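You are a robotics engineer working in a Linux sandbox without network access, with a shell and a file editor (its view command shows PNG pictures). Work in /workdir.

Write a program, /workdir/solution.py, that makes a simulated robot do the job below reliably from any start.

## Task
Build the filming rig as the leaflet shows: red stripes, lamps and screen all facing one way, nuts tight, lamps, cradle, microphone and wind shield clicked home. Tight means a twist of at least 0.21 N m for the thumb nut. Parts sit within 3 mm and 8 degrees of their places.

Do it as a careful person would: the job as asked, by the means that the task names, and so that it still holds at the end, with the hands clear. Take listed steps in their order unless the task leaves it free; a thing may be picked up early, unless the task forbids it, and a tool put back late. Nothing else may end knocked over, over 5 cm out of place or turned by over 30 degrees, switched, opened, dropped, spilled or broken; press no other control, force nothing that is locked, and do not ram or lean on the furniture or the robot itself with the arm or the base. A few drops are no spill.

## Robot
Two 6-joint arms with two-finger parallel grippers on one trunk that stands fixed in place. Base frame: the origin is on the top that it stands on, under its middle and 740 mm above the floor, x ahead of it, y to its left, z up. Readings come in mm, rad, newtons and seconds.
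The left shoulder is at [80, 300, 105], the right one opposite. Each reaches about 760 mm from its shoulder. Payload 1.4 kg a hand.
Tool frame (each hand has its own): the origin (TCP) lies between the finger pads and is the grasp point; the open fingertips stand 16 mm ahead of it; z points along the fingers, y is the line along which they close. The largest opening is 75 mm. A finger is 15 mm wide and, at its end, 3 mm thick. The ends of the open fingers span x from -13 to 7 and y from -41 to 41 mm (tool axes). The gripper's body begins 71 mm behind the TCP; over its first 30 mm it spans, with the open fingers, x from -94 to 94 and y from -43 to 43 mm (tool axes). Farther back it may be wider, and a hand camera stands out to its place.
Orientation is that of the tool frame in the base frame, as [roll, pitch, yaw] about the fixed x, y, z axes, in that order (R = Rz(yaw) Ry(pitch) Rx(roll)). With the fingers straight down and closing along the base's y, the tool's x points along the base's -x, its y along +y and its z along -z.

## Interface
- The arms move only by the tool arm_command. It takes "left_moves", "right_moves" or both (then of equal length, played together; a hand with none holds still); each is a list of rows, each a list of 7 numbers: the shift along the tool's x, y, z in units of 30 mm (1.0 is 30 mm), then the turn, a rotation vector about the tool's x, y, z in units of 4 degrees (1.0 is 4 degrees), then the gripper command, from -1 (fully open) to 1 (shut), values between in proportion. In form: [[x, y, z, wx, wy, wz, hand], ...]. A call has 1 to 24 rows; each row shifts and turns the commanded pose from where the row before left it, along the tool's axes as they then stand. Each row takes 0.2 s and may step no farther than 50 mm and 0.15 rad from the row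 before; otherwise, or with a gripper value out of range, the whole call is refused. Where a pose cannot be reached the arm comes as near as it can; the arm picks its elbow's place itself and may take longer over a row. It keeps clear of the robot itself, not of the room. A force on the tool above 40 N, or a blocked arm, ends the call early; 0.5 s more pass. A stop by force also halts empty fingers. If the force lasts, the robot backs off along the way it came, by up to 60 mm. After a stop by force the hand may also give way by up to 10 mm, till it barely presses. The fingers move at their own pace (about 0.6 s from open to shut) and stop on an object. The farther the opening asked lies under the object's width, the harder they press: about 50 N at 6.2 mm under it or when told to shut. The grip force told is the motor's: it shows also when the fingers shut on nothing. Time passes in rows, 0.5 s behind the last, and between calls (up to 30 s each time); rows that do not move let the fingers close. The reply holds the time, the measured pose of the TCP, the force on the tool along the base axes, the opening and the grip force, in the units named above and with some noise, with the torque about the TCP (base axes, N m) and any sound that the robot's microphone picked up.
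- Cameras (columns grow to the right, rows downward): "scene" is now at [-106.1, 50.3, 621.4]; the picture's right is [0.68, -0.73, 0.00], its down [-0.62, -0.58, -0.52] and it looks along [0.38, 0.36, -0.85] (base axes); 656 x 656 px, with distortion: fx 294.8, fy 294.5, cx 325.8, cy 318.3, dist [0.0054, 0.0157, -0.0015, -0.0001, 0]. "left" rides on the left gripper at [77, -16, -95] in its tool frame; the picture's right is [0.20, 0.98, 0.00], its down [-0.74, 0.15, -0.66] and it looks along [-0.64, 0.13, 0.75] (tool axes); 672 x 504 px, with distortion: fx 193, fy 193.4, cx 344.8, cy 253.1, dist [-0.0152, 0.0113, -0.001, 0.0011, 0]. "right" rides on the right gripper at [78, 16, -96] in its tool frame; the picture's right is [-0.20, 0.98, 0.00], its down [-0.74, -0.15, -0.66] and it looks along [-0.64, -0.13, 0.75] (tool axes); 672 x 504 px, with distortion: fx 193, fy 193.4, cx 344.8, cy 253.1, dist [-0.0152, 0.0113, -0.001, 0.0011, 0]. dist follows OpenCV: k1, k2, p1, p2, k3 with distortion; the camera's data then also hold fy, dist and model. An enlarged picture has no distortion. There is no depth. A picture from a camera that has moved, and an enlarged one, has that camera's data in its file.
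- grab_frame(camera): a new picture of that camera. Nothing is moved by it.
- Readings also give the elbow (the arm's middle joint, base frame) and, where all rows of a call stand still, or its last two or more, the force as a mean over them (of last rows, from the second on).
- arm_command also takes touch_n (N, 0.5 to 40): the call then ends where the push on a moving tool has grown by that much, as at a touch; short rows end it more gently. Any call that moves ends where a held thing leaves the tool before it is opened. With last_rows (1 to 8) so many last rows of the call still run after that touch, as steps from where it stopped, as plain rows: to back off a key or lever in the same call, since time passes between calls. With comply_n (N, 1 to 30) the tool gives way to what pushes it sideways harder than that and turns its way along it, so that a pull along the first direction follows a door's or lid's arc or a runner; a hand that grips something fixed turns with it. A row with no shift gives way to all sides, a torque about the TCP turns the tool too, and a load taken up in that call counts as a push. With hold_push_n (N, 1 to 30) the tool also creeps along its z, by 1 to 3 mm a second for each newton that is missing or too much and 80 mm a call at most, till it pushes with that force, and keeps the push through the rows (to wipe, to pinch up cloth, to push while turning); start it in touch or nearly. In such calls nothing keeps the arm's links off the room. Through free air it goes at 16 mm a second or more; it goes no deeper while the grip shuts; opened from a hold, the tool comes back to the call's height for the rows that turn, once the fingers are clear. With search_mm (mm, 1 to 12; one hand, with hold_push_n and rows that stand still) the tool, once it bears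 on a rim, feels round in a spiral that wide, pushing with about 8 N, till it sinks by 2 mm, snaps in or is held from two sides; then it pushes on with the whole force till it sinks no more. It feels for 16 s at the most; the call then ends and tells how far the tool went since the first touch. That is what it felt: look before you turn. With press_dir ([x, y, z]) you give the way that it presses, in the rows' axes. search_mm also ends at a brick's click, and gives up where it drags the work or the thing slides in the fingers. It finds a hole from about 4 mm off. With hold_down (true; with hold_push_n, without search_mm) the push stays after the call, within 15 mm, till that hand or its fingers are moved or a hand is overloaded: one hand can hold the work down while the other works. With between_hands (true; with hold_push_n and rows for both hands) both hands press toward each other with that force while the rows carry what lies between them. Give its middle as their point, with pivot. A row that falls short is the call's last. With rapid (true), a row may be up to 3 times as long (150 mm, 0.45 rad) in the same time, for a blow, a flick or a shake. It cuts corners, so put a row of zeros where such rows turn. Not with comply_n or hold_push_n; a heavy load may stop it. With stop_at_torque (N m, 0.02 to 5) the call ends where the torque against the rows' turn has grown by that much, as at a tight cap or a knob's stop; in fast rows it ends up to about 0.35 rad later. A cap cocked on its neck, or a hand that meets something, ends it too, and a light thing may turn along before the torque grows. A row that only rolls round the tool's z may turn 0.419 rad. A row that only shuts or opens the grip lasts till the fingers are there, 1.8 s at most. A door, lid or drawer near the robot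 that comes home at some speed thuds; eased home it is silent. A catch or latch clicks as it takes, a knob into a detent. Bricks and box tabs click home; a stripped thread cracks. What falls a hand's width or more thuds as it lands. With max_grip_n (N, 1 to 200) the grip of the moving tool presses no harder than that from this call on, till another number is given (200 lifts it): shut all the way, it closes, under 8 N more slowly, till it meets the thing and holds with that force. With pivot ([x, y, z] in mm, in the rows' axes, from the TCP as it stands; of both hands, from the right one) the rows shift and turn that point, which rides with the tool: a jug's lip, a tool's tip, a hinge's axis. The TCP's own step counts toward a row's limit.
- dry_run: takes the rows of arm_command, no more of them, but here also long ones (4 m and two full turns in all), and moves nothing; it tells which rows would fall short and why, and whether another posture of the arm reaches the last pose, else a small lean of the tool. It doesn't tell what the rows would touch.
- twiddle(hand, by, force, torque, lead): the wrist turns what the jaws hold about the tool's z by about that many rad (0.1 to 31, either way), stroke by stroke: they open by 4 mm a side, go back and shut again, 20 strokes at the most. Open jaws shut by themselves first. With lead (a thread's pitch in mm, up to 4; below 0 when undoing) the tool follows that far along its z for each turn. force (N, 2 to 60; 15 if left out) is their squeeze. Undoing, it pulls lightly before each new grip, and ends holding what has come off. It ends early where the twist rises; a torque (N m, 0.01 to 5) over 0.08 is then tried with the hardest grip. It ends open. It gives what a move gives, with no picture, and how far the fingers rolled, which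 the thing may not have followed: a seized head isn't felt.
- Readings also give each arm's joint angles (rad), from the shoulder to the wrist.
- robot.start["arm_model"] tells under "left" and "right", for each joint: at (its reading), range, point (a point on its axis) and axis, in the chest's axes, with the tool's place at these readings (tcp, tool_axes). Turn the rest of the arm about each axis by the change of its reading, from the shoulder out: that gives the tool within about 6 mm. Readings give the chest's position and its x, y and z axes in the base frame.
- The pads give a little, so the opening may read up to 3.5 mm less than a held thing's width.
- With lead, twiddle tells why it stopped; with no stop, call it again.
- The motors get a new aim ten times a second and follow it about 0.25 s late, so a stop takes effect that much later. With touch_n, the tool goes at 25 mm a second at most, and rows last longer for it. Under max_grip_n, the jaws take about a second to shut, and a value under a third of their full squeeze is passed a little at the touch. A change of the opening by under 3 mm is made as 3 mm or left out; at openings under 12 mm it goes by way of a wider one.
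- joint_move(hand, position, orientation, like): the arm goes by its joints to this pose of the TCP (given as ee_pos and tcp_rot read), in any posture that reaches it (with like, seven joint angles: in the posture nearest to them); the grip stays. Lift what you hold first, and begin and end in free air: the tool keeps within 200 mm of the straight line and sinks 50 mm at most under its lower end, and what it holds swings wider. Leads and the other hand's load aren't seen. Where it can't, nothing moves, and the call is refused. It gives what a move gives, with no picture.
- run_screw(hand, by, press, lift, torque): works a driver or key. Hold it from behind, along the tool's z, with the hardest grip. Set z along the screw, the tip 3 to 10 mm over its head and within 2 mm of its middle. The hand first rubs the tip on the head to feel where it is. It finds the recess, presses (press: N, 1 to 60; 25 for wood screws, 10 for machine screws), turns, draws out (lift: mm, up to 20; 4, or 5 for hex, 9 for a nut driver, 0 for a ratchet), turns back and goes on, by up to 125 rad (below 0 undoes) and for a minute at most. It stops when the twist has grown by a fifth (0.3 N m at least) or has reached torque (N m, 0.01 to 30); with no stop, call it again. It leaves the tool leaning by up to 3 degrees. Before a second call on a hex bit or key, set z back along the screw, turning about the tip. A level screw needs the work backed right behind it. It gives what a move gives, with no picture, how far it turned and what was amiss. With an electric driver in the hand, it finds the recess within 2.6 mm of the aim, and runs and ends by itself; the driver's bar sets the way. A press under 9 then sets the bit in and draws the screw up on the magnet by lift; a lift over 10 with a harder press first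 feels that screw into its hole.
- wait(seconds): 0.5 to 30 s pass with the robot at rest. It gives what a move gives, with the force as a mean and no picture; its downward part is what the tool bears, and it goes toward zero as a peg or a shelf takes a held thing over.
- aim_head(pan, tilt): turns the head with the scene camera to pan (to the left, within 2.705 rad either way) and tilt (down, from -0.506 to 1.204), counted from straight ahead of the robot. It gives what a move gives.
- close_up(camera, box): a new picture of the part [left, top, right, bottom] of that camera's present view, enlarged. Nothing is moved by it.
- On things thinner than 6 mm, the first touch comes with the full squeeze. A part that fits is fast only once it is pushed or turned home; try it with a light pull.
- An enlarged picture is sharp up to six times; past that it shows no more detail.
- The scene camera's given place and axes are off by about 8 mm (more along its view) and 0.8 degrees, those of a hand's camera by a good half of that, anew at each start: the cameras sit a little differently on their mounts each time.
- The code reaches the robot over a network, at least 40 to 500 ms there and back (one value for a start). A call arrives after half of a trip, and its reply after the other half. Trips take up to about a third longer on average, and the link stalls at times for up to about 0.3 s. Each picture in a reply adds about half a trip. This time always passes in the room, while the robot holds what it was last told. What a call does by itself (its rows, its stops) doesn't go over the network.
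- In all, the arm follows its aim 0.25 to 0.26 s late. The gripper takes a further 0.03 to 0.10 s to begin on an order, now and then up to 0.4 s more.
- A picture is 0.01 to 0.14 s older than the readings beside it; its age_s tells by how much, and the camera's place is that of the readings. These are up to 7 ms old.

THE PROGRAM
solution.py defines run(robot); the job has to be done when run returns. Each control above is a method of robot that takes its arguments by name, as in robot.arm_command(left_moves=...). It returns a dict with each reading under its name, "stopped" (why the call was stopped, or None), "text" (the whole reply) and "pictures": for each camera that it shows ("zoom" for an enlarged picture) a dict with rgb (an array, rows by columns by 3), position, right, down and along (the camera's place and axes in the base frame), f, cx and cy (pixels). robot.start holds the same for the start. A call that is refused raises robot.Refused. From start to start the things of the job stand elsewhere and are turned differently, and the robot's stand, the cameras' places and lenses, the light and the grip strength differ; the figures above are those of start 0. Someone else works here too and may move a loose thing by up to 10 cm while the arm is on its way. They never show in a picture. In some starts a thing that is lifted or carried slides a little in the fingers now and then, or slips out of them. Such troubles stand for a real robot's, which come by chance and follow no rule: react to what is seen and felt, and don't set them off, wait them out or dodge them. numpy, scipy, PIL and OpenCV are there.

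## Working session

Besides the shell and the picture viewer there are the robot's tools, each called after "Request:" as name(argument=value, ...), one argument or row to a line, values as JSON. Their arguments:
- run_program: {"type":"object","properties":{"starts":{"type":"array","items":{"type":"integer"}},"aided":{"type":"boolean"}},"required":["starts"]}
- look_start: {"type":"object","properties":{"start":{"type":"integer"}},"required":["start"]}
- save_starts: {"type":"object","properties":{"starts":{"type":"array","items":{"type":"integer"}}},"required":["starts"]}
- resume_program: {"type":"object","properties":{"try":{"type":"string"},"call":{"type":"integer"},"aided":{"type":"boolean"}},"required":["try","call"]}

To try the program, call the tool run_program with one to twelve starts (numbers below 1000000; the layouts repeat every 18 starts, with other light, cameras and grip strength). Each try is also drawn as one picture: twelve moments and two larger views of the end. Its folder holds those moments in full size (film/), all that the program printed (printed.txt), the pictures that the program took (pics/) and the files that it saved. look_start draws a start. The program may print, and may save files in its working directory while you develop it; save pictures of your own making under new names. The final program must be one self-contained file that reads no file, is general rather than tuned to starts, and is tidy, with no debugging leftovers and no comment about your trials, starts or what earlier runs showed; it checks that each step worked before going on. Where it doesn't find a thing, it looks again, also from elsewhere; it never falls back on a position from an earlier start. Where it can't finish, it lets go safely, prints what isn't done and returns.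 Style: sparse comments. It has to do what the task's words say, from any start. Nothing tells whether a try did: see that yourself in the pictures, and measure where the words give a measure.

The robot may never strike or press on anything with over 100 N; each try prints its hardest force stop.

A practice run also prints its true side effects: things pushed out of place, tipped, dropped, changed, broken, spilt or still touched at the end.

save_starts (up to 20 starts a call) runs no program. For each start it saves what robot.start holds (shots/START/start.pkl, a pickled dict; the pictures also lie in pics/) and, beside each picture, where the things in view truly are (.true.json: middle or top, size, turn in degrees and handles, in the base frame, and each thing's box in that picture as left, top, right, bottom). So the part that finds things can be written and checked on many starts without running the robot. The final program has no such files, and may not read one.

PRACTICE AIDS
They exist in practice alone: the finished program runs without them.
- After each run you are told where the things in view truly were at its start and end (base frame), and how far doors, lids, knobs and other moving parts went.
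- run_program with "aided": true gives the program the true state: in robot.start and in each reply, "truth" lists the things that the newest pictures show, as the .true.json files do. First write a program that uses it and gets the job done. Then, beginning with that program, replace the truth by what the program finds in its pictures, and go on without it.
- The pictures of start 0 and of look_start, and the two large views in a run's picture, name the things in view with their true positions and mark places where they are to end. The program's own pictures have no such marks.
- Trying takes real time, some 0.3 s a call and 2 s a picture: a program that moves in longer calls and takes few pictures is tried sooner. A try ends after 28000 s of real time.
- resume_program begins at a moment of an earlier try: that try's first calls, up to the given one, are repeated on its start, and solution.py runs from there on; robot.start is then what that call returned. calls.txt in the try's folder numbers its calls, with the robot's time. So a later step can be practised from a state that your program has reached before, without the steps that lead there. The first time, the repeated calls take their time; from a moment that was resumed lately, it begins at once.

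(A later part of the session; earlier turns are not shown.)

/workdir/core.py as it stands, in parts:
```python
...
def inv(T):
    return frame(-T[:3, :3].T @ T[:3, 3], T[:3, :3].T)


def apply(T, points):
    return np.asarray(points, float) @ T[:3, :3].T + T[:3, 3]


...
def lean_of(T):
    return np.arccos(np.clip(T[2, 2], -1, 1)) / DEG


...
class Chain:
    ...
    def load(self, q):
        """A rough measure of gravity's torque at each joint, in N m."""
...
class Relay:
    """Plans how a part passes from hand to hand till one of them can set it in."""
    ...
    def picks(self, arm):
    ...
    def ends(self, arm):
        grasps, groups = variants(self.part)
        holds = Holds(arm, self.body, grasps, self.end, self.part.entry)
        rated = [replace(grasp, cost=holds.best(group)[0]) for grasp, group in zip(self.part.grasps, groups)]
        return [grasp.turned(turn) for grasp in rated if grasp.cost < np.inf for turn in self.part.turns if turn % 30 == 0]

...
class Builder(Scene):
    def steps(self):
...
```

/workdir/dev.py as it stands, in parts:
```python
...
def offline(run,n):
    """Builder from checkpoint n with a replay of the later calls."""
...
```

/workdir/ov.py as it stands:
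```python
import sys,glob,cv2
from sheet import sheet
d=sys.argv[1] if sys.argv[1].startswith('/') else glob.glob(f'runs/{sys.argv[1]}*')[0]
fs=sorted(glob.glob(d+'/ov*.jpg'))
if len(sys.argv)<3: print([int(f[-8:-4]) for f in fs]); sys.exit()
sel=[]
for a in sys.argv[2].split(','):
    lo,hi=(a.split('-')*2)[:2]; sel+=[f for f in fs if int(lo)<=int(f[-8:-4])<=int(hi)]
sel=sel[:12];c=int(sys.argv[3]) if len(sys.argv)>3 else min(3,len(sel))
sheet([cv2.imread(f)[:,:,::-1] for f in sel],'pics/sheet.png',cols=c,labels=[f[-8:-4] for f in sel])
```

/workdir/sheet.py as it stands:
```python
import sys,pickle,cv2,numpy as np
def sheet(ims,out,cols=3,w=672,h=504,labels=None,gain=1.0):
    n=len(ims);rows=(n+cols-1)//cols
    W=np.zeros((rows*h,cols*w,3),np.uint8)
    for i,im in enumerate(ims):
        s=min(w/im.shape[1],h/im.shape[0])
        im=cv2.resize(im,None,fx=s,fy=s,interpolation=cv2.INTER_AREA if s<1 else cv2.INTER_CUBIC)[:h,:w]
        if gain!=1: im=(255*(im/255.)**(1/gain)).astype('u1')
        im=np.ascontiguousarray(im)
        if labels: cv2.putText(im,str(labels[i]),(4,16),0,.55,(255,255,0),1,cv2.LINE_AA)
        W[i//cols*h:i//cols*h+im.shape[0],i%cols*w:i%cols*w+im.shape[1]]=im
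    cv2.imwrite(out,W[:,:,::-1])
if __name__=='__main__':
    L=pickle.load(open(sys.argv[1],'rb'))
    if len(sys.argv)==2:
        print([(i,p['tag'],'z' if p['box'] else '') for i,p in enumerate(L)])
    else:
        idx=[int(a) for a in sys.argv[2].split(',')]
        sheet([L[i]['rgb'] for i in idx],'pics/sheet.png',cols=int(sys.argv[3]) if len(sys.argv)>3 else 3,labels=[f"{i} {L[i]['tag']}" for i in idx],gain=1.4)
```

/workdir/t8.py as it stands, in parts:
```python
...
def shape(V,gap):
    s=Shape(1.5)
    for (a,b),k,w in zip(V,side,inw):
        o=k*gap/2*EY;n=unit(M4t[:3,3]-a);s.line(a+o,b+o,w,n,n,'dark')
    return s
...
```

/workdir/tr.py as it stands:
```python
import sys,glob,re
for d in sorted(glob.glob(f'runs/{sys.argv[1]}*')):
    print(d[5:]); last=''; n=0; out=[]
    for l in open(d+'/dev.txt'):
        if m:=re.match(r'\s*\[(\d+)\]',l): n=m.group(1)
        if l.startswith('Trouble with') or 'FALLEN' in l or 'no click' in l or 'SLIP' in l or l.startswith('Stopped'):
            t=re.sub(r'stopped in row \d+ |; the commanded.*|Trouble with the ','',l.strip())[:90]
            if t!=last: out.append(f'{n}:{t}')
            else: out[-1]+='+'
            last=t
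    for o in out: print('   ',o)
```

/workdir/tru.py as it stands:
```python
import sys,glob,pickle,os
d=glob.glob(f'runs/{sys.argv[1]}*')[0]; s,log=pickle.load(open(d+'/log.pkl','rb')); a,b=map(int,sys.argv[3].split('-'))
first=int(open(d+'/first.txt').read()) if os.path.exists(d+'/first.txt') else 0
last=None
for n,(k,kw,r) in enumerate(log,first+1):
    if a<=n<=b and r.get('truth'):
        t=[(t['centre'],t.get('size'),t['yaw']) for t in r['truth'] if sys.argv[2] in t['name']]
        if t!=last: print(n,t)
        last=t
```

```bash
cd /workdir; awk '/SLIP \(forced\) at \[109/{f=1} f' runs/027_start23/dev.txt | cut -c1-150 | sed -n '1,200p' | grep -v "fit \(base\|phone tray\|lamp tray\)" | awk 'NR<4 || NR>38' | head -50; python3 tru.py 027_start23 smartphone 1171-1276
```

```text
SLIP (forced) at [109. 692. 175.]
== [1171] t=2293 phone dropped
Trouble with the phone: it has slipped out.
   [1196] fit phone+0 0.70 moved [-1.   0.  -0.4] 0.1deg 0.2s
   [1196] agreement phone 0.76
   [1196] agreement phone 0.76
  [1197] t2361 settle/move/follow at [ 52. 742.  38.] F [ 3. -1.  5.] gap 74.5 0.1
  [1199] t2363 settle/move/follow at [ 52. 742.  37.] F [2. 1. 9.] gap 74.5 0.0
  [1201] t2367 pick/seize/grip at [ 43. 742.  25.] F [-1.  4.  5.] gap 0.0 35.7
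Trouble with the phone: the fingers missed it.
  [1202] t2368 install/recover/grip at [ 50. 739.  28.] F [-1.  0. -0.] gap 11.9 0.1
  [1203] t2371 rise/move/follow at [ 49. 739.  65.] F [-0. -2. -1.] gap 11.9 0.0
  [1205] t2375 pick/approach/travel at [ 49. 739.  63.] F [0. 0. 1.] gap 74.9 0.0
   [1207] fit phone+0 0.19 moved [ 0. -0. -0.] 0.0deg 0.3s
  [1209] t2383 search/look_from_above/travel at [ 84. 666. 202.] F [-0. -1. -1.] gap 74.9 0.0
  [1213] t2399 make_out/look_from_above/travel at [ 12. 677. 208.] F [ 1. -5. -4.] gap 74.9 0.1
   [1216] fit phone+0 0.67 moved [-0.3  0.1 -0.4] 4.0deg 0.6s
   [1216] fit phone+0 0.56 moved [ 2.   2.6 -3.7] 4.1deg 0.6s
   [1216] fit phone+0 0.64 moved [ 2.2  2.6 -9.1] 5.6deg 0.6s
   [1216] fit phone+0 0.67 moved [-0.4  1.2 -0.1] 1.0deg 0.5s
   [1216] fit phone+0 0.61 moved [0.9 2.2 0. ] 7.4deg 0.6s
   [1216] fit phone+0 0.57 moved [  0.6   3.6 -18.3] 13.0deg 0.6s
   [1216] fit phone+0 0.66 moved [ 2.3  0.8 -9.1] 5.7deg 0.6s
   [1216] fit phone+0 0.65 moved [ 2.6 -1.3 -5.5] 7.1deg 0.6s
   [1216] fit phone+0 0.67 moved [-0.6  0.9 -5.2] 4.0deg 0.6s
   [1216] fit phone+0 0.40 moved [-1.5  0.5 -2.6] 3.8deg 0.4s
   [1216] fit phone+0 0.46 moved [-1.2  2.4  0.4] 4.0deg 0.4s
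   [1216] fit phone+0 0.67 moved [-15.    6.8 -23.4] 17.1deg 0.7s
   [1216] agreement phone 0.63
  [1218] t2418 make_out/look_from_above/travel at [ 73. 685. 204.] F [-1. -2. -2.] gap 74.9 0.1
   [1221] fit phone+0 0.62 moved [ 1.2 -0.3 -0.7] 5.6deg 0.7s
   [1221] fit phone+0 0.63 moved [-0.6 -1.6  0.1] 1.3deg 0.6s
   [1221] fit phone+0 0.63 moved [-0.1 -1.4 -0.3] 1.5deg 0.6s
   [1221] fit phone+0 0.63 moved [ 0.3 -1.1 -0.5] 1.8deg 0.6s
   [1221] fit phone+0 0.63 moved [-0.2 -0.9  0. ] 1.4deg 0.6s
   [1221] fit phone+0 0.63 moved [-0.1 -0.8 -0.4] 1.5deg 0.6s
   [1221] fit phone+0 0.64 moved [ 0.2 -0.6 -1.1] 1.7deg 0.6s
   [1221] fit phone+0 0.63 moved [ 0.4 -0.5 -1.5] 1.9deg 0.6s
   [1221] fit phone+0 0.63 moved [ 1.5 -0.  -1.9] 2.5deg 0.6s
   [1221] fit phone+0 0.62 moved [ 1.6  1.1 -2.9] 1.5deg 0.6s
   [1221] fit phone+0 0.48 moved [ 0.4 -3.1 -1.3] 6.8deg 0.5s
   [1221] fit phone+0 0.46 moved [ 1.  -1.3 -4.2] 3.0deg 0.5s
   [1221] agreement phone 0.71
  [1223] t2435 pick/approach/travel at [ 36. 715.  44.] F [0. 3. 0.] gap 74.9 0.0
   [1225] fit phone+0 0.58 moved [0.1 0.4 0.1] 0.9deg 0.2s
  [1226] t2439 pick/move/follow at [ 36. 716.  31.] F [ 1. -4. -1.] gap 74.9 0.1
   [1228] fit phone+0 0.59 moved [-0.1  0.2 -0.3] 0.1deg 0.3s
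   [1228] agreement phone 0.68
   [1228] fit phone+0 0.59 moved [-0.   0.  -0.1] 0.1deg 0.3s
   [1228] agreement phone 0.68
1171 [([67.0, 713.0, 16.0], [147.0, 9.0, 71.0], 89.0)]
1197 [([66.0, 714.0, 16.0], [147.0, 9.0, 71.0], 89.0)]
1201 [([54.0, 717.0, 4.0], [147.0, 9.0, 71.0], 91.0)]
1202 [([51.0, 717.0, 4.0], [147.0, 9.0, 71.0], 91.0)]
1236 [([50.0, 719.0, 4.0], [147.0, 9.0, 71.0], 91.0)]
1253 [([49.0, 721.0, 4.0], [147.0, 9.0, 71.0], 91.0)]
1270 [([45.0, 724.0, 4.0], [147.0, 9.0, 71.0], 92.0)]
```

```bash
cd /workdir; python3 ov.py 027_start23 1178-1225 4
```

```text
(no output)
```

View /workdir/pics/sheet.png

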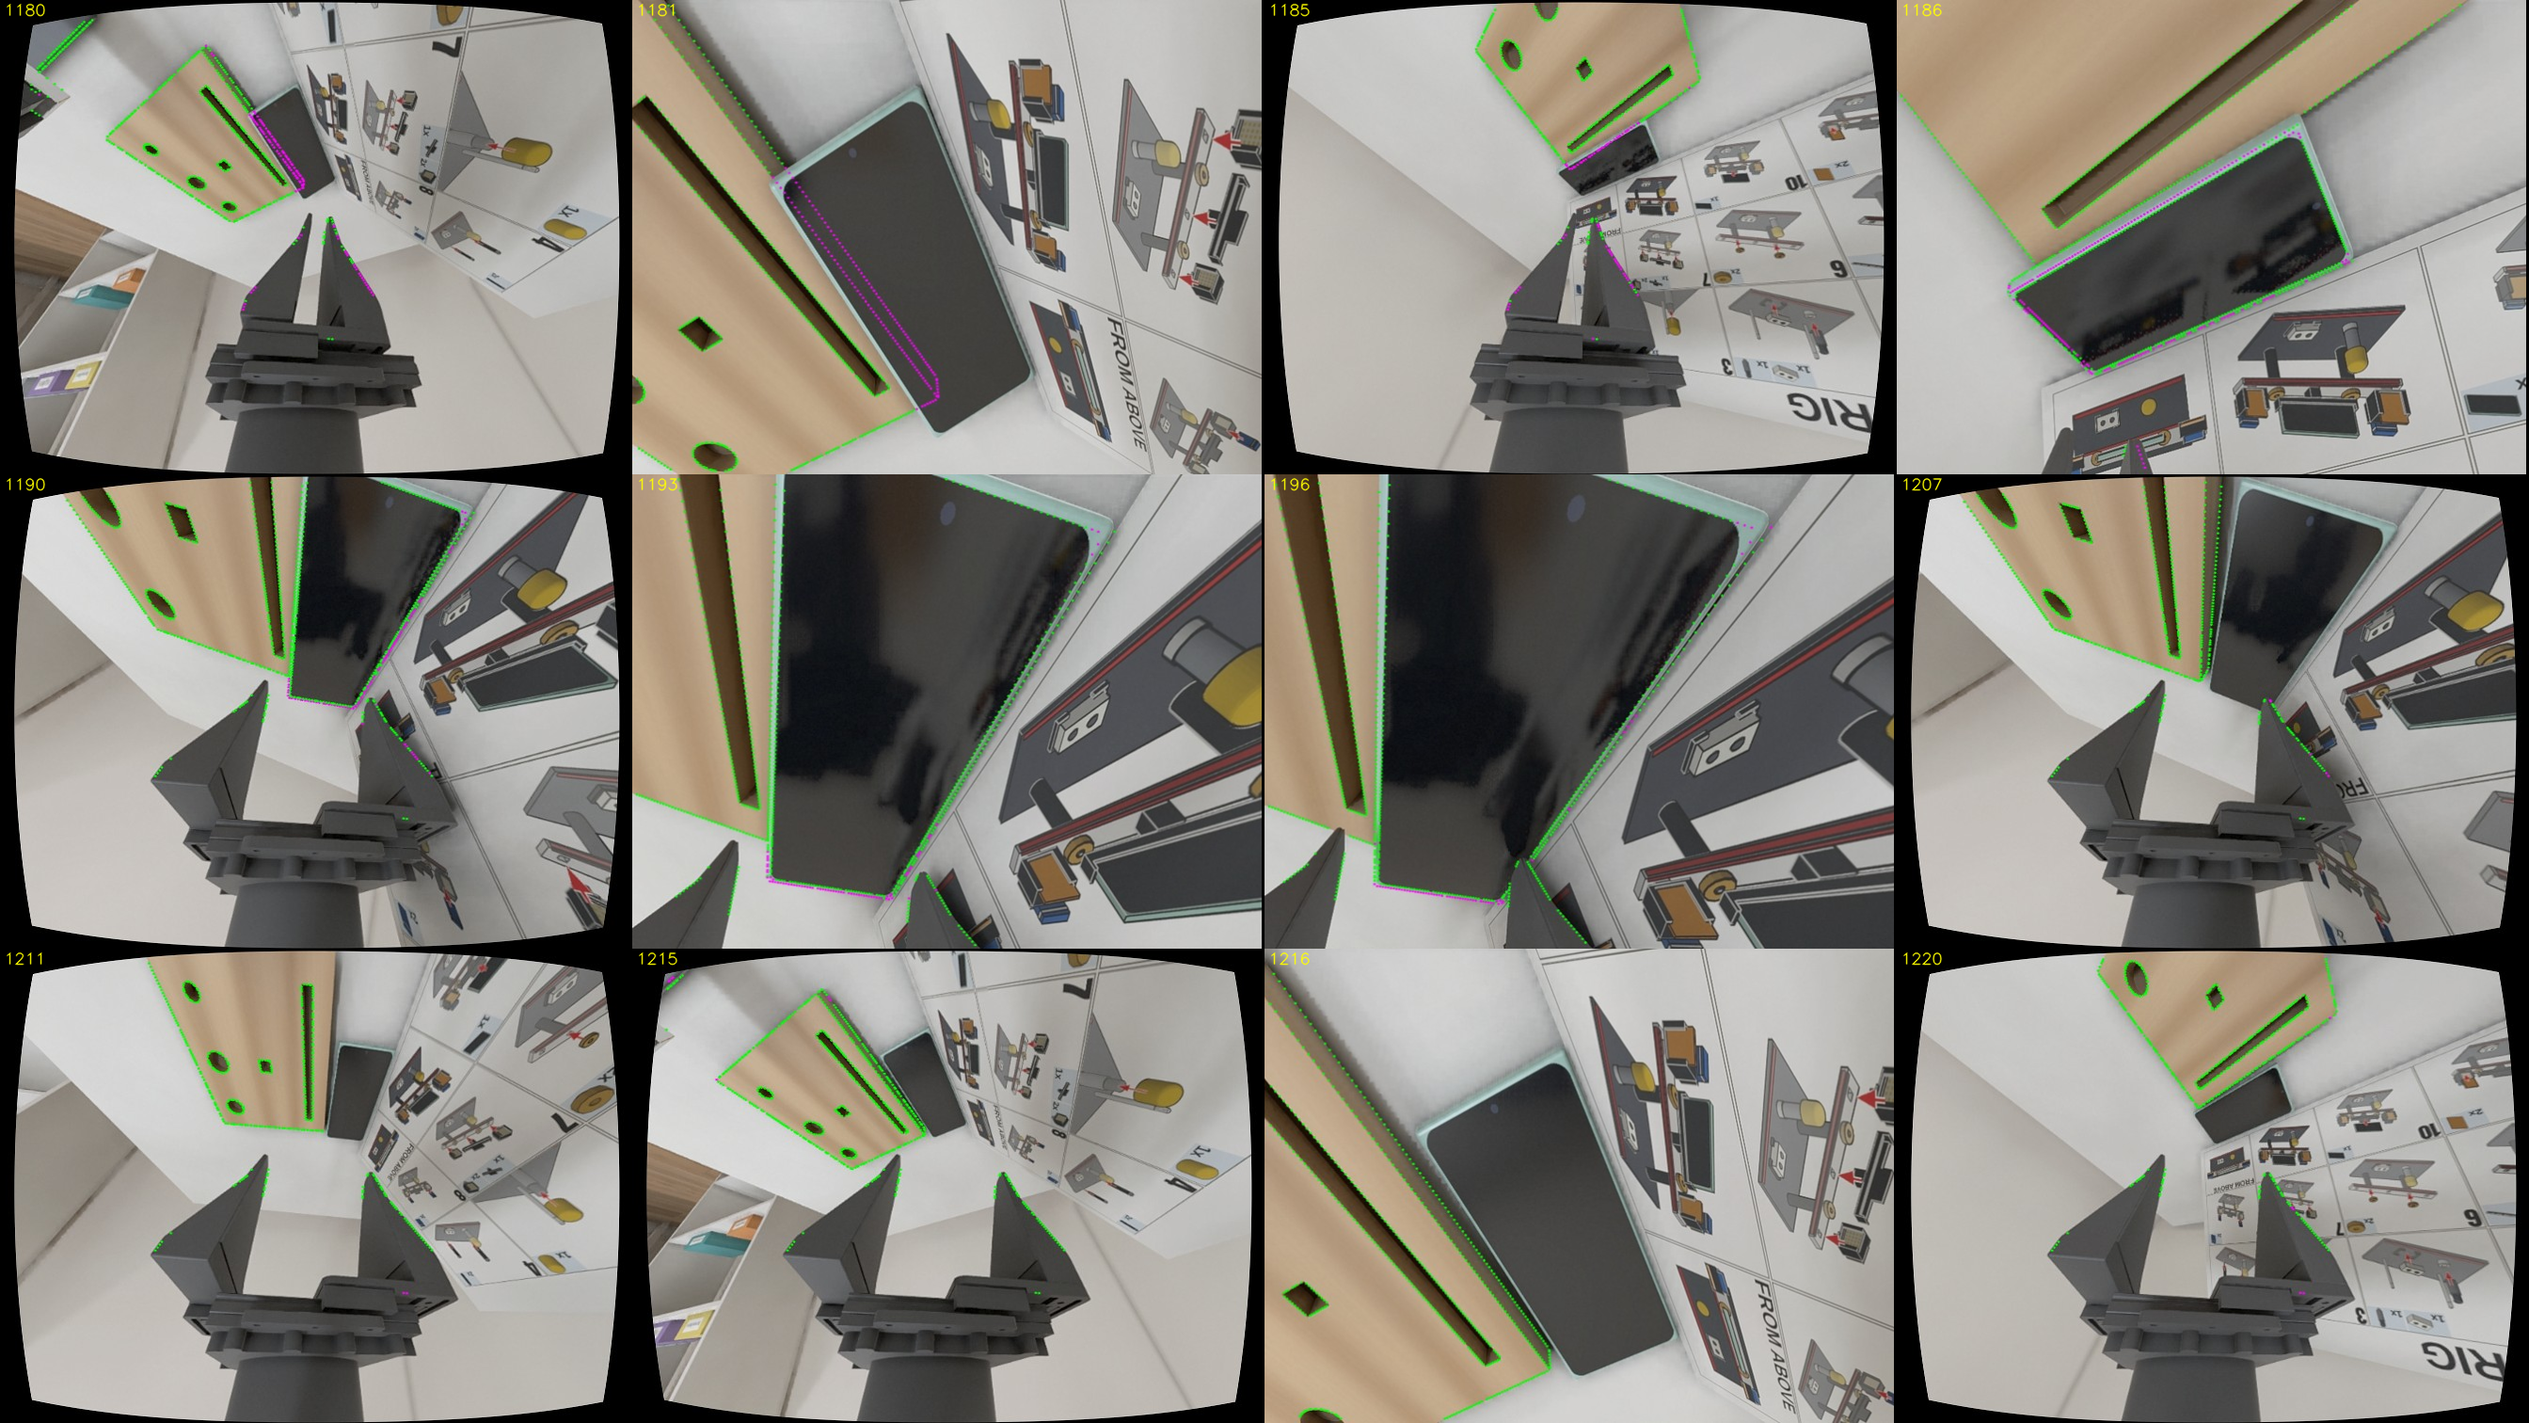

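```bash
cd /workdir; python3 ov.py 027_start21 950-975 4; cp pics/sheet.png pics/s1.png; python3 - <<'EOF'
import cv2,glob
from sheet import sheet
fs=[]
for run,n in (('027_start18',1003),('027_start19',453),('027_start21',647),('027_start21',786)):
    f=[f for f in sorted(glob.glob(f'runs/{run}/ov*.jpg')) if int(f[-8:-4])<=n]
    print(run,[int(x[-8:-4]) for x in f[-24:]])
EOF
ls runs/027_start18/ck* runs/027_start19/ck* runs/027_start21/ck* | xargs -n1 basename | tr '\n' ' '
```

```text
027_start18 [891, 894, 902, 908, 911, 914, 925, 931, 934, 937, 945, 949, 952, 955, 969, 973, 976, 979, 985, 993, 997, 998, 1002, 1003]
027_start19 [381, 382, 386, 390, 391, 395, 396, 400, 404, 405, 409, 410, 414, 418, 419, 423, 427, 428, 432, 433, 441, 445, 449, 453]
027_start21 [496, 504, 511, 518, 526, 533, 540, 547, 555, 562, 570, 578, 585, 592, 600, 615, 618, 621, 629, 637, 641, 642, 646, 647]
027_start21 [697, 703, 709, 712, 715, 726, 732, 735, 738, 744, 752, 756, 757, 761, 762, 766, 767, 771, 775, 776, 780, 781, 785, 786]
ck0027.pkl ck0049.pkl ck0098.pkl ck0143.pkl ck0202.pkl ck0254.pkl ck0276.pkl ck0407.pkl ck0452.pkl ck0647.pkl ck0810.pkl ck0831.pkl ck0883.pkl ck0925.pkl ck0969.pkl ck0988.pkl ck1003.pkl ck1049.pkl ck1092.pkl ck1135.pkl ck1191.pkl ck0027.pkl ck0072.pkl ck0109.pkl ck0130.pkl ck0204.pkl ck0257.pkl ck0304.pkl ck0346.pkl ck0367.pkl ck0453.pkl ck0620.pkl ck0658.pkl ck0677.pkl ck0733.pkl ck0776.pkl ck0818.pkl ck0860.pkl ck0881.pkl ck1048.pkl ck1086.pkl ck1131.pkl ck0027.pkl ck0066.pkl ck0088.pkl ck0232.pkl ck0289.pkl ck0341.pkl ck0395.pkl ck0441.pkl ck0611.pkl ck0632.pkl ck0647.pkl ck0686.pkl ck0726.pkl ck0747.pkl ck0786.pkl ck0889.pkl ck0928.pkl ck0947.pkl ck1456.pkl 
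```

```bash
cd /workdir; python3 -c "
import cv2; im=cv2.imread('pics/s1.png'); cv2.imwrite('pics/s1.png',cv2.resize(im,None,fx=.6,fy=.6,interpolation=cv2.INTER_AREA))"
```

```text
(no output)
```

View /workdir/pics/s1.png

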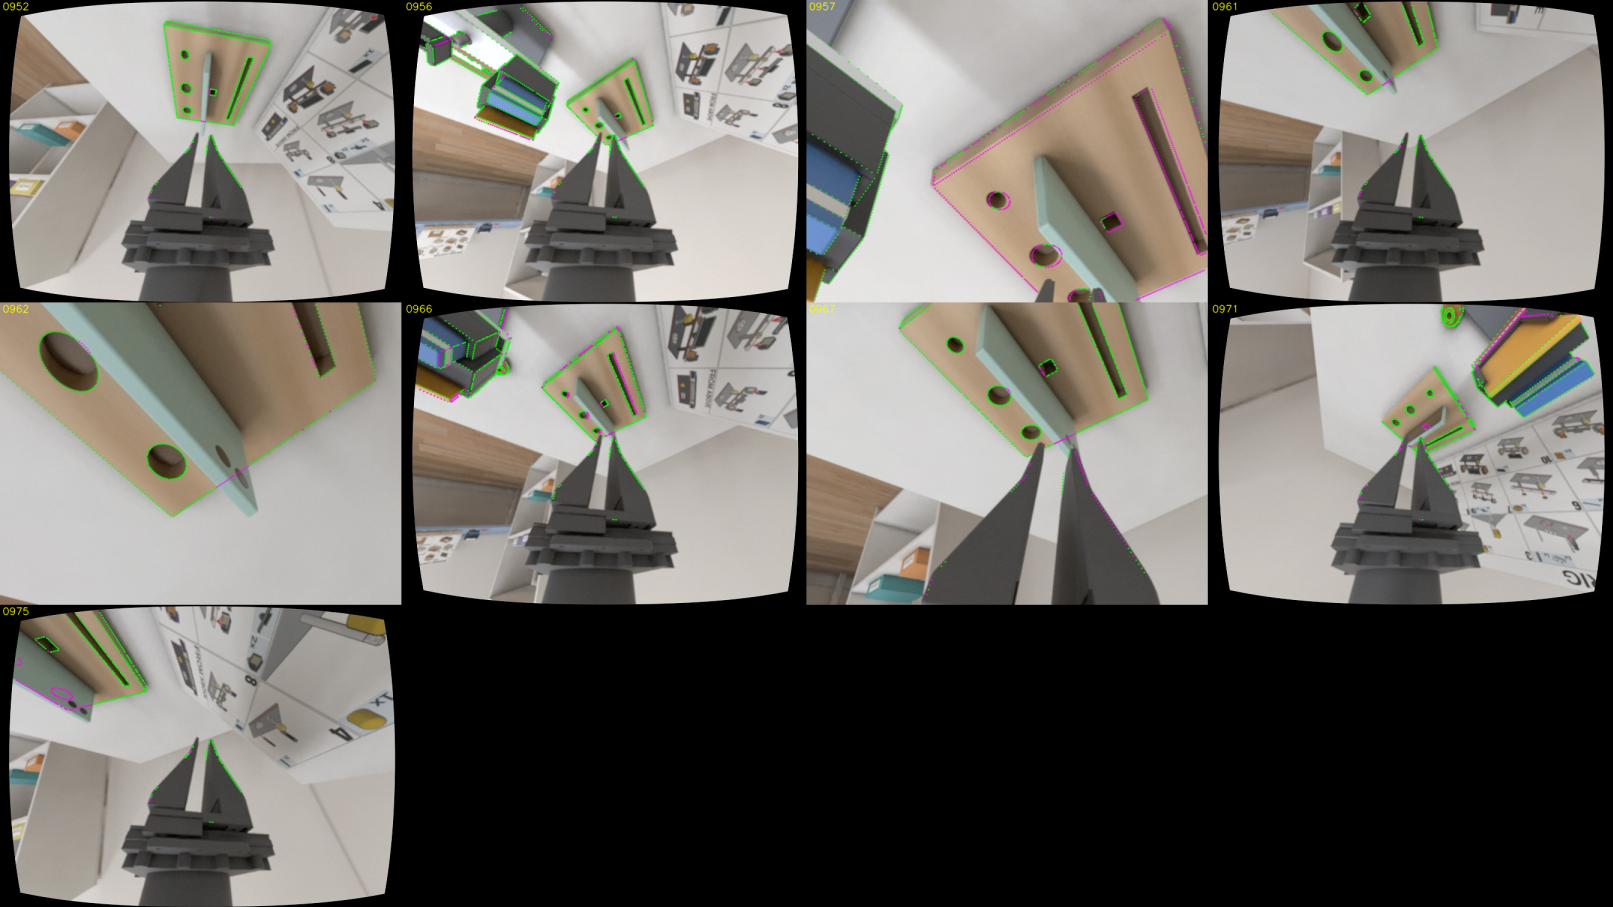

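```bash
cd /workdir; awk '/SLIP \(forced\) at \[204/{f=1} f' runs/027_start21/dev.txt | cut -c1-110 | grep -v "fit \(base\|phone tray\|lamp tray\|shield\|lamp\)" | awk '/fit phone/{printf "%s ",$4; next}{print}' | head -30; cat find_t.py; cat fallen.py
```

```text
SLIP (forced) at [204. 691. 167.]
== [947] t=1554 phone dropped
Trouble with the phone: it has slipped out.
  [948] t1555 install/recover/grip at [212. 732. 184.] F [-1.  0. -1.] gap 11.9 0.1
  [950] t1559 search/look_from_above/travel at [190. 653. 203.] F [-1. -1. -3.] gap 11.9 0.1
  [954] t1574 make_out/look_from_above/travel at [152. 605. 204.] F [0. 1. 0.] gap 11.9 0.0
0.16 0.15 0.40 0.13 0.45 0.43 0.20 0.44 0.16 0.18 0.16    [957] agreement phone 0.45
  [959] t1587 make_out/look_from_above/travel at [193. 756. 206.] F [-0. -1. -1.] gap 11.9 0.1
0.30 0.40 0.35 0.28 0.49 0.30 0.36 0.34 0.29 0.38 0.42    [962] agreement phone 0.40
  [964] t1600 make_out/look_from_above/travel at [162. 664. 204.] F [-1. -2. -2.] gap 11.9 0.0
0.48 0.23 0.46 0.47 0.50 0.40 0.53 0.24 0.49 0.46 0.46 0.27    [967] agreement phone 0.55
  [969] t1615 search/look_from_above/travel at [237. 623. 203.] F [1. 2. 1.] gap 11.9 0.0
  [973] t1632 make_out/look_from_above/travel at [ 34. 788. 208.] F [ 1. -5. -3.] gap 11.9 0.1
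0.25 0.27 0.02 0.30 0.26 0.23 0.24 0.21 0.05 0.05 0.05   [978] t1645 make_out/look_from_above/travel at [  9. 818. 205.] F [-0.  7.  3.] gap 11.9 0.0
0.29 0.28 0.27 0.27 0.25 0.27 0.18 0.27 0.16 0.25 0.18   [983] t1662 make_out/look_from_above/travel at [273. 539. 204.] F [-1. -0. -1.] gap 11.9 0.0
0.20 0.11 0.01 0.25 0.00 0.01 0.01 0.01 0.01 0.01 0.01   [988] t1677 search/look_from_above/travel at [314. 730. 207.] F [ 0.  0. -0.] gap 11.9 0.0
  [992] t1692 make_out/look_from_above/travel at [143. 681. 202.] F [2. 3. 2.] gap 11.9 0.1
0.69 0.36 0.76 0.46 0.28 0.55 0.76 0.51 0.69 0.52 0.69 0.03    [995] agreement phone 0.76
  [997] t1706 make_out/look_from_above/travel at [201. 664. 207.] F [ 0. -1. -2.] gap 11.9 0.1
0.02 0.28 0.62 0.02 0.01 0.12 0.08 0.25 0.25   [1002] t1720 make_out/look_from_above/travel at [176. 610. 203.] F [ 1. -0.  0.] gap 11.9 0.0
0.29 0.18 0.17 0.15 0.32 0.37 0.30 0.29 0.30 0.29 0.42   [1007] t1734 search/look_from_above/travel at [361. 629. 207.] F [-3. -3. -4.] gap 11.9 0.0
  [1011] t1748 make_out/look_from_above/travel at [288. 467. 203.] F [0. 0. 2.] gap 11.9 0.0
0.32 0.34 0.01 0.33 0.29 0.27 0.26 0.01 0.01 0.01 0.01   [1016] t1762 make_out/look_from_above/travel at [221. 517. 235.] F [1. 1. 0.] gap 11.9 0.1
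0.00 0.00 0.01 0.00 0.01 0.01 0.01 0.00 0.00 0.00 0.00   [1021] t1775 search/look_from_above/travel at [204. 459. 207.] F [1. 1. 2.] gap 11.9 0.0
  [1025] t1791 make_out/look_from_above/travel at [146. 413. 206.] F [0. 1. 1.] gap 11.9 0.2
0.01 0.01 0.01 0.01 0.01 0.01 0.01 0.01 0.01 0.01 0.01   [1030] t1801 make_out/look_from_above/travel at [146. 463. 202.] F [ 1. -2. -1.] gap 11.9 0.1
0.18 0.20 0.35 0.18 0.21 0.18 0.21 0.19 0.17 0.02 0.02   [1035] t1815 make_out/look_from_above/travel at [146. 549. 206.] F [ 0. -2. -2.] gap 11.9 0.1
0.34 0.49 0.40 0.01 0.55 0.46 0.30 0.24 0.02 0.02 0.02    [1038] agreement phone 0.57
  [1040] t1828 search/look_from_above/travel at [321. 538. 208.] F [1. 1. 1.] gap 11.9 0.1
  [1044] t1845 make_out/look_from_above/travel at [135. 557. 204.] F [-1. -1. -3.] gap 11.9 0.0
"""Offline test of the search for fallen parts."""
import sys;sys.path.insert(0,'/workdir')
from dev import *
from fallen import cases
from sheet import sheet
from ph import NAMES
so=sys.stdout; C=cases(); ims=[];labs=[]
sel=[int(a) for a in sys.argv[1].split(',')] if ',' in sys.argv[1] else range(*map(int,sys.argv[1].split('-')))
for i in sel:
    run,a,b,kind=C[i]; B,R=offline(run,a); sys.stdout=open(f'/tmp/find{i}.txt','w'); rec=R._r.rec
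    for x in B.world.bodies:
        if x.kind in PARTS and x.kind!='shield': x.shape=SHAPES[x.kind]
    body=[x for x in B.world.bodies if x.kind==kind and x.local is None and x.astray is not None]
    at=np.array([float(v) for v in open(f'runs/{run}/dev.txt').read().split(f'== [{a}]')[1].split('[')[1].split(']')[0].split()])
    body=min(body,key=lambda x:norm(x.astray[:3,3]-at)); last=body.astray; eye=B.eyes[B.left]
    pics=[n+1 for n in range(a,b) if rec[n][0] in('grab_frame','close_up')]; half=len(pics)//2
    ts=[t for n in pics for t in rec[n-1][2]['truth'] if t['name']==NAMES[kind]]
    t0=time.time(); feed(B,R,pics[0]); v=B.view
    base=[x for x in R.start['truth'] if x['name']=='rig base'][0]['centre']; W=frame((base[0],base[1],0))@inv(B.base.pose)
    scan=Scan(eye,v,body,last[:3,3]*(1,1,0),5)
    found=scan.lying(np.array(spots((-130,0,130),(-130,0,130),0))+last[:3,3]*(1,1,0),65)
    top=scan.apart(found,4,40,body.shape.middle[None]); sc={id(p):s for s,p in found}
    line=f'{i} {kind} coarse {time.time()-t0:.0f}s '+' '.join(f"{sc[id(p)]:.1f}{apply(W@p,body.shape.middle)[:2].round().astype(int)}" for p in top)
    feed(B,R,pics[half-1]); v=B.view; t0=time.time()
    mid=v.on_plane(v.size/2,15) if half==3 else apply(top[0],body.shape.middle)
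    p=min(top,key=lambda p:norm(apply(p,body.shape.middle)[:2]-mid[:2])); rank=[q is p for q in top].index(True)
    if norm(apply(p,body.shape.middle)[:2]-mid[:2])>45: rank='MISS'; place=mid
    else: place=apply(p,body.shape.middle)
    guesses=B.weigh(body,B.first_guesses(body,place,last),last); t1=time.time()-t0
    first=[f'{s:.1f}' for s,*_ in guesses[:4]]
    if guesses: ims.append(overlay(B.world,v,[body])); B.world.put(body,None,None,0,0)
    else: ims.append(overlay(B.world,v,[]))
    feed(B,R,pics[-1]); guesses=B.weigh(body,guesses,last); v=B.view
    if body.local is not None:
        m=apply(W,body.middle); t=min(ts,key=lambda t:norm(m-t['centre'])) if ts else None
        line+=f" rank {rank} fine {t1:.0f}s {first} -> {[round(float(g[0]),1) for g in guesses[:3]]} agree {eye.agreement(v,body):.2f} err {t and (m-t['centre']).round().astype(int)} lean {lean_of(body.pose):.0f}/{t and t.get('tilt')}"
    else: line+=f' rank {rank} none'
    ims.append(overlay(B.world,v,[body] if body.local is not None else [])); labs+=[f'{i} {kind}']*2
    STATE['view']=None; sys.stdout=so; print(line,flush=True)
sheet(ims,sys.argv[2],cols=6,w=336,h=252,labels=labs)
import re,pickle,sys
def cases():
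    out=[]
    for run in ('024_start5','024_start6','024_start12'):
        t=open(f'/workdir/runs/{run}/dev.txt').read()
        cks=re.findall(r'== \[(\d+)\] t=\d+ (\w+) FALLEN',t); ends=re.findall(r'^FALLEN \w+ (\d+)',t,re.M)
        out+=[(run,int(a),int(b),k) for (a,k),b in zip(cks,ends)]
    return out
if __name__=='__main__':
    from sheet import sheet
    logs={}; ims=[]; labs=[]
    for i,(run,a,b,k) in enumerate(cases()):
        rec=logs.setdefault(run,None) or logs.__setitem__(run,pickle.load(open(f'/workdir/runs/{run}/log.pkl','rb'))[1]) or logs[run]
        z=[r['pictures']['zoom']['rgb'] for kk,kw,r in rec[a:b] if kk=='close_up']
        ims.append(z[1 if len(z)>2 else 0]); labs.append(f'{i} {k}')
    sheet(ims,'pics/sheet.png',cols=7,w=288,h=216,labels=labs,gain=1.3)
```

```bash
mkdir -p /tmp/prof && cd /tmp/prof && cp /workdir/old/core_027.py core.py && cat > p.py <<'EOF'
import pickle,cProfile,pstats,time,sys
import core
class Replay:
    class Refused(Exception): pass
    def __init__(s,path): s.start,s.rec=pickle.load(open(path,'rb')); s.i=0
    def __getattr__(s,k):
        def call(**kw):
            kk,_,r=s.rec[s.i]; s.i+=1
            if kk!=k: raise SystemExit(f'diverged at {s.i}: {k} vs {kk}')
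            return r
        return call
R=Replay('/workdir/runs/027_start15/log.pkl'); pr=cProfile.Profile(); t=time.time(); pr.enable()
try: core.run(R)
except SystemExit as e: print(e)
pr.disable(); print(R.i,time.time()-t); pstats.Stats(pr).sort_stats('cumtime').print_stats(38)
EOF
OMP_NUM_THREADS=1 timeout 570 python3 p.py | cut -c1-130 | head -55
```

```text
1043 217.07183194160461
         197930395 function calls (194435428 primitive calls) in 217.069 seconds

   Ordered by: cumulative time
   List reduced from 584 to 38 due to restriction <38>

   ncalls  tottime  percall  cumtime  percall filename:lineno(function)
        1    0.000    0.000  217.072  217.072 /tmp/prof/core.py:2310(run)
       16    0.001    0.000  194.608   12.163 /tmp/prof/core.py:1924(install)
     1700    5.022    0.003  140.607    0.083 /tmp/prof/core.py:788(fit)
      195    0.011    0.000  138.241    0.709 /tmp/prof/core.py:1670(look)
      905    0.043    0.000  135.080    0.149 /tmp/prof/core.py:1140(fit)
      818    0.018    0.000  118.281    0.145 /tmp/prof/core.py:1688(follow_standing)
       16    0.001    0.000   85.516    5.345 /tmp/prof/core.py:2129(set_in)
       16    0.001    0.000   64.303    4.019 /tmp/prof/core.py:1993(pick)
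   153003   19.765    0.000   62.918    0.000 /tmp/prof/core.py:549(forward)
       32    0.001    0.000   61.724    1.929 /tmp/prof/core.py:1973(approach)
      114    0.002    0.000   58.900    0.517 /tmp/prof/core.py:1733(close_look)
       53    0.012    0.000   51.928    0.980 /tmp/prof/core.py:991(travel)
     7211    0.088    0.000   51.753    0.007 /tmp/prof/core.py:666(joints_for)
       53    0.016    0.000   50.779    0.958 /tmp/prof/core.py:1067(route)
      849    0.349    0.000   46.398    0.055 /tmp/prof/core.py:1051(above)
    24194   14.030    0.001   45.395    0.002 /tmp/prof/core.py:524(match)
     4956    1.235    0.000   43.292    0.009 /tmp/prof/core.py:810(score)
     8057    2.431    0.000   42.048    0.005 /tmp/prof/core.py:573(solve)
    56804    0.507    0.000   37.142    0.001 /tmp/prof/core.py:593(load)
    34486    0.157    0.000   36.400    0.001 /tmp/prof/core.py:740(motion)
  2967191   36.038    0.000   36.038    0.000 {method 'reduce' of 'numpy.ufunc' objects}
       17    0.001    0.000   31.248    1.838 /tmp/prof/core.py:2152(line_up)
    17493    0.180    0.000   31.042    0.002 /tmp/prof/core.py:687(motion)
   684298    0.284    0.000   29.538    0.000 {method 'max' of 'numpy.ndarray' objects}
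     3134    2.705    0.001   29.387    0.009 /tmp/prof/core.py:455(__init__)
       10    0.012    0.001   28.987    2.899 /tmp/prof/core.py:1743(look_from_above)
        2    0.001    0.001   27.063   13.531 /tmp/prof/core.py:2278(screw_down)
    39311    0.179    0.000   26.831    0.001 /tmp/prof/core.py:657(bend)
     1700    0.446    0.000   20.671    0.012 /tmp/prof/core.py:778(ways)
        1    0.000    0.000   19.345   19.345 /tmp/prof/core.py:1841(survey)
288258/170293    0.072    0.000   18.674    0.000 {built-in method builtins.next}
       64    0.002    0.000   17.832    0.279 /tmp/prof/core.py:2257(gripping)
   166346   10.828    0.000   16.087    0.000 /tmp/prof/core.py:220(hides)
```

```bash
cd /workdir; python3 - <<'EOF'
import cv2,glob
from sheet import sheet
ims=[];L=[]
for run,ns in (('027_start18',(998,1003)),('027_start19',(428,433)),('027_start21',(642,647)),('027_start21',(781,786))):
    for n in ns: ims.append(cv2.imread(f'runs/{run}/ov{n:04d}.jpg')[:,:,::-1]); L.append(f'{run[-2:]} {n}')
sheet(ims,'pics/sheet.png',cols=4,w=448,h=336,labels=L)
EOF
cat > /tmp/n1.py <<'EOF'
import sys;sys.path.insert(0,'/workdir')
from dev import *
so=sys.stdout
for run,n,k in (('027_start18',1003,11),('027_start19',453,6),('027_start21',647,7),('027_start21',786,10)):
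    sys.stdout=open('/tmp/ph.txt','w'); B,R=offline(run,n); seat=list(B.steps())[k]; b=seat.body; sys.stdout=so
    T=inv(B.base.pose)@b.pose; print(run,b.kind,apply(T,b.shape.middle).round(),'lean',round(lean_of(T)),T[:3,2].round(2),T[:3,0].round(2))
    rl=Relay(B.arms,b,seat.pose,6); print('   picks',[len(rl.picks(a)) for a in B.arms],'ends',[len(rl.ends(a)) for a in B.arms])
EOF
python3 /tmp/n1.py; python3 tr.py 025_start8; python3 tru.py 025_start8 nut 370-390
```

```text
027_start18 battery [  27. -132.   -5.] lean 60 [0.09 0.86 0.49] [ 0.31  0.45 -0.84]
   picks [0, 0] ends [47, 0]
027_start19 nut [  19. -268.   37.] lean 110 [-0.93  0.13 -0.34] [-0.35 -0.54  0.76]
   picks [0, 0] ends [240, 0]
027_start21 nut [ 33. 141.  15.] lean 147 [ 0.01 -0.54 -0.84] [ 0.28  0.81 -0.52]
   picks [9, 0] ends [240, 0]
027_start21 lamp [ -28. -230.   49.] lean 90 [ 0.03 -1.    0.  ] [1.   0.03 0.  ]
   picks [11, 9] ends [45, 0]
025_start8
    383:nut: it has slipped out.
    384:nut: the nut is not to be found.++++++
370 [([200.0, 325.0, 113.0], [30.0, 30.0, 15.0], 43.0), ([405.0, 716.0, 8.0], [30.0, 30.0, 15.0], 60.0)]
378 [([200.0, 325.0, 113.0], [30.0, 30.0, 15.0], 43.0), ([404.0, 716.0, 8.0], [30.0, 30.0, 15.0], 60.0)]
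379 [([200.0, 325.0, 113.0], [30.0, 30.0, 15.0], 43.0), ([404.0, 716.0, 24.0], [30.0, 30.0, 15.0], 60.0)]
382 [([200.0, 325.0, 113.0], [30.0, 30.0, 15.0], 43.0), ([418.0, 684.0, 8.0], [30.0, 30.0, 15.0], 95.0)]
```

View /workdir/pics/sheet.png

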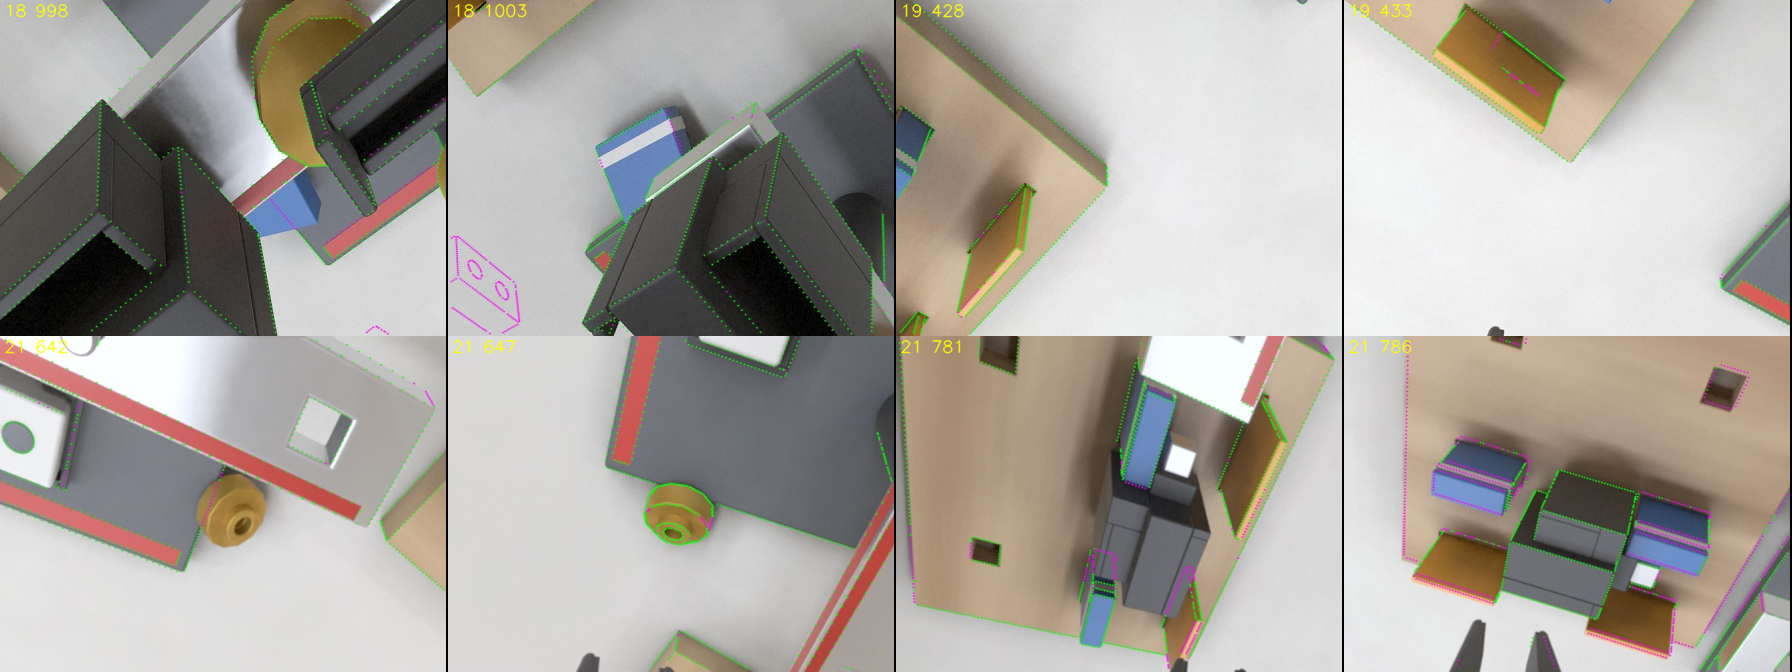

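```bash
cd /workdir; grep -l "slipped out\|held thing\|left the" runs/0*/dev.txt | tr '\n' ' '; for r in 027_start17 025_start8; do grep -B9 -m1 "Trouble with.*slipped" runs/$r/dev.txt | cut -c1-150; done; python3 tru.py 027_start17 nut 310-335; for f in runs/02[2-5]*/dev.txt; do grep -H -B2 -m1 "STOP.*\(held\|left the\)" $f | cut -c1-190; done
```

```text
runs/019_start0/dev.txt runs/022_start2/dev.txt runs/022_start3/dev.txt runs/022_start4/dev.txt runs/022_start8/dev.txt runs/023_start2/dev.txt runs/023_start4/dev.txt runs/023_start7/dev.txt runs/024_start3/dev.txt runs/024_start6/dev.txt runs/025_start8/dev.txt runs/027_start17/dev.txt runs/027_start18/dev.txt runs/027_start19/dev.txt runs/027_start21/dev.txt runs/027_start23/dev.txt    [310] agreement nut 0.94
   [310] agreement nut 0.94
  [311] t509 settle/move/follow at [329. 573.  20.] F [-0. -0. -0.] gap 46.0 0.1
  [313] t512 settle/move/follow at [328. 571.  18.] F [0. 0. 0.] gap 46.0 0.2
  [315] t514 pick/seize/grip at [328. 571.  18.] F [-0. -1.  0.] gap 28.1 49.9
  [316] t516 rise/move/follow at [327. 570.  33.] F [ 1.  1. -1.] gap 28.1 50.3
   [318] fit nut+0 0.95 moved [ 0.2 -0.1 -0.5] 0.6deg 0.1s
   [320] STOP stopped in row 7 (left hand): the held thing left the tool; the commanded pose is now the measured one
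  [321] t523 set_in/approach/travel at [352. 495.  70.] F [0. 1. 1.] gap 0.0 24.2
Trouble with the nut: it has slipped out.
   [375] agreement nut 0.91
   [375] agreement nut 0.91
  [376] t621 settle/move/follow at [385. 718.  17.] F [2. 1. 2.] gap 45.2 0.0
  [377] t622 settle/move/follow at [385. 718.  17.] F [ 1. -0.  0.] gap 45.2 0.1
  [378] t622 pick/seize/grip at [385. 718.  17.] F [1. 0. 0.] gap 28.1 53.8
  [379] t624 rise/move/follow at [385. 717.  34.] F [ 3.  4. -1.] gap 28.1 54.1
   [380] fit nut+0 0.88 moved [0.3 0.2 0. ] 0.3deg 0.0s
   [382] STOP stopped in row 7 (left hand): the held thing left the tool; the commanded pose is now the measured one
  [383] t629 set_in/approach/travel at [336. 660. 112.] F [ 0. -0.  0.] gap 0.0 38.6
Trouble with the nut: it has slipped out.
310 [([232.0, 485.0, 8.0], [30.0, 30.0, 15.0], 111.0), ([333.0, 573.0, 8.0], [30.0, 30.0, 15.0], 64.0)]
315 [([232.0, 485.0, 8.0], [30.0, 30.0, 15.0], 111.0), ([334.0, 573.0, 8.0], [30.0, 30.0, 15.0], 64.0)]
316 [([232.0, 485.0, 8.0], [30.0, 30.0, 15.0], 111.0), ([333.0, 572.0, 22.0], [30.0, 30.0, 15.0], 64.0)]
320 [([232.0, 485.0, 8.0], [30.0, 30.0, 15.0], 111.0), ([350.0, 485.0, 8.0], [30.0, 30.0, 15.0], -60.0)]
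runs/022_start2/dev.txt-   [72] agreement shield 0.93
runs/022_start2/dev.txt-  [73] t149 settle/move/follow at [369.  77.  24.] F [1. 1. 0.] gap 49.6 0.1
runs/022_start2/dev.txt:   [74] STOP stopped in row 1 (left hand): the held thing left the tool; the commanded pose is now the measured one
runs/022_start3/dev.txt-   [85] agreement shield 0.92
runs/022_start3/dev.txt-  [86] t148 settle/move/follow at [330. 174.  24.] F [-2.  2.  1.] gap 50.2 0.1
runs/022_start3/dev.txt:   [87] STOP stopped in row 1 (left hand): the held thing left the tool; the commanded pose is now the measured one
runs/022_start4/dev.txt-   [72] agreement shield 0.91
runs/022_start4/dev.txt-  [73] t128 settle/move/follow at [368. 134.  24.] F [-1.  0.  0.] gap 49.7 0.1
runs/022_start4/dev.txt:   [74] STOP stopped in row 1 (left hand): the held thing left the tool; the commanded pose is now the measured one
runs/022_start8/dev.txt-   [25] fit remote+0 0.81 moved [-0.2  0.2 -0.3] 0.2deg 0.1s
runs/022_start8/dev.txt-  [26] t74 set_in/enter/travel at [252. 446.  70.] F [1. 1. 1.] gap 29.3 54.1 OFF [-0.8 -2.2 38.5] [-0.3  0.4  0.4]
runs/022_start8/dev.txt:   [27] STOP stopped in row 2 (left hand): the held thing left the tool; the commanded pose is now the measured one
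runs/023_start2/dev.txt-   [87] agreement shield 0.93
runs/023_start2/dev.txt-  [88] t173 settle/move/follow at [369.  77.  23.] F [-0. -1.  0.] gap 50.4 0.1
runs/023_start2/dev.txt:   [89] STOP stopped in row 1 (left hand): the held thing left the tool; the commanded pose is now the measured one
runs/023_start4/dev.txt-  [313] t557 regrip/move/follow at [216. 281. 123.] F [1. 0. 1.] gap 41.0 0.1
runs/023_start4/dev.txt-  [314] t558 screw_down/regrip/grip at [212. 283. 123.] F [1. 2. 3.] gap 27.6 51.0
runs/023_start4/dev.txt:   [315] STOP stopped in row 4 (left hand): the held thing left the tool; the commanded pose is now the measured one
runs/023_start7/dev.txt-   [73] agreement shield 0.94
runs/023_start7/dev.txt-  [74] t126 settle/move/follow at [409. 108.  24.] F [-4.  2.  0.] gap 50.5 0.2
runs/023_start7/dev.txt:   [75] STOP stopped in row 1 (left hand): the held thing left the tool; the commanded pose is now the measured one
runs/024_start3/dev.txt-  [87] t153 settle/move/follow at [329. 174.  25.] F [ 0. -1.  0.] gap 49.7 0.1
runs/024_start3/dev.txt-  [88] t154 settle/move/follow at [329. 175.  23.] F [ 0.  0. -1.] gap 49.7 0.1
runs/024_start3/dev.txt:   [89] STOP stopped in row 1 (left hand): the held thing left the tool; the commanded pose is now the measured one
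runs/024_start6/dev.txt-  [79] t168 settle/move/follow at [293. 220.  23.] F [ 0. -1.  0.] gap 49.7 0.1
runs/024_start6/dev.txt-  [80] t169 settle/move/follow at [294. 220.  23.] F [ 2. -1.  1.] gap 49.7 0.0
runs/024_start6/dev.txt:   [81] STOP stopped in row 1 (left hand): the held thing left the tool; the commanded pose is now the measured one
runs/025_start8/dev.txt-  [379] t624 rise/move/follow at [385. 717.  34.] F [ 3.  4. -1.] gap 28.1 54.1
runs/025_start8/dev.txt-   [380] fit nut+0 0.88 moved [0.3 0.2 0. ] 0.3deg 0.0s
runs/025_start8/dev.txt:   [382] STOP stopped in row 7 (left hand): the held thing left the tool; the commanded pose is now the measured one
```

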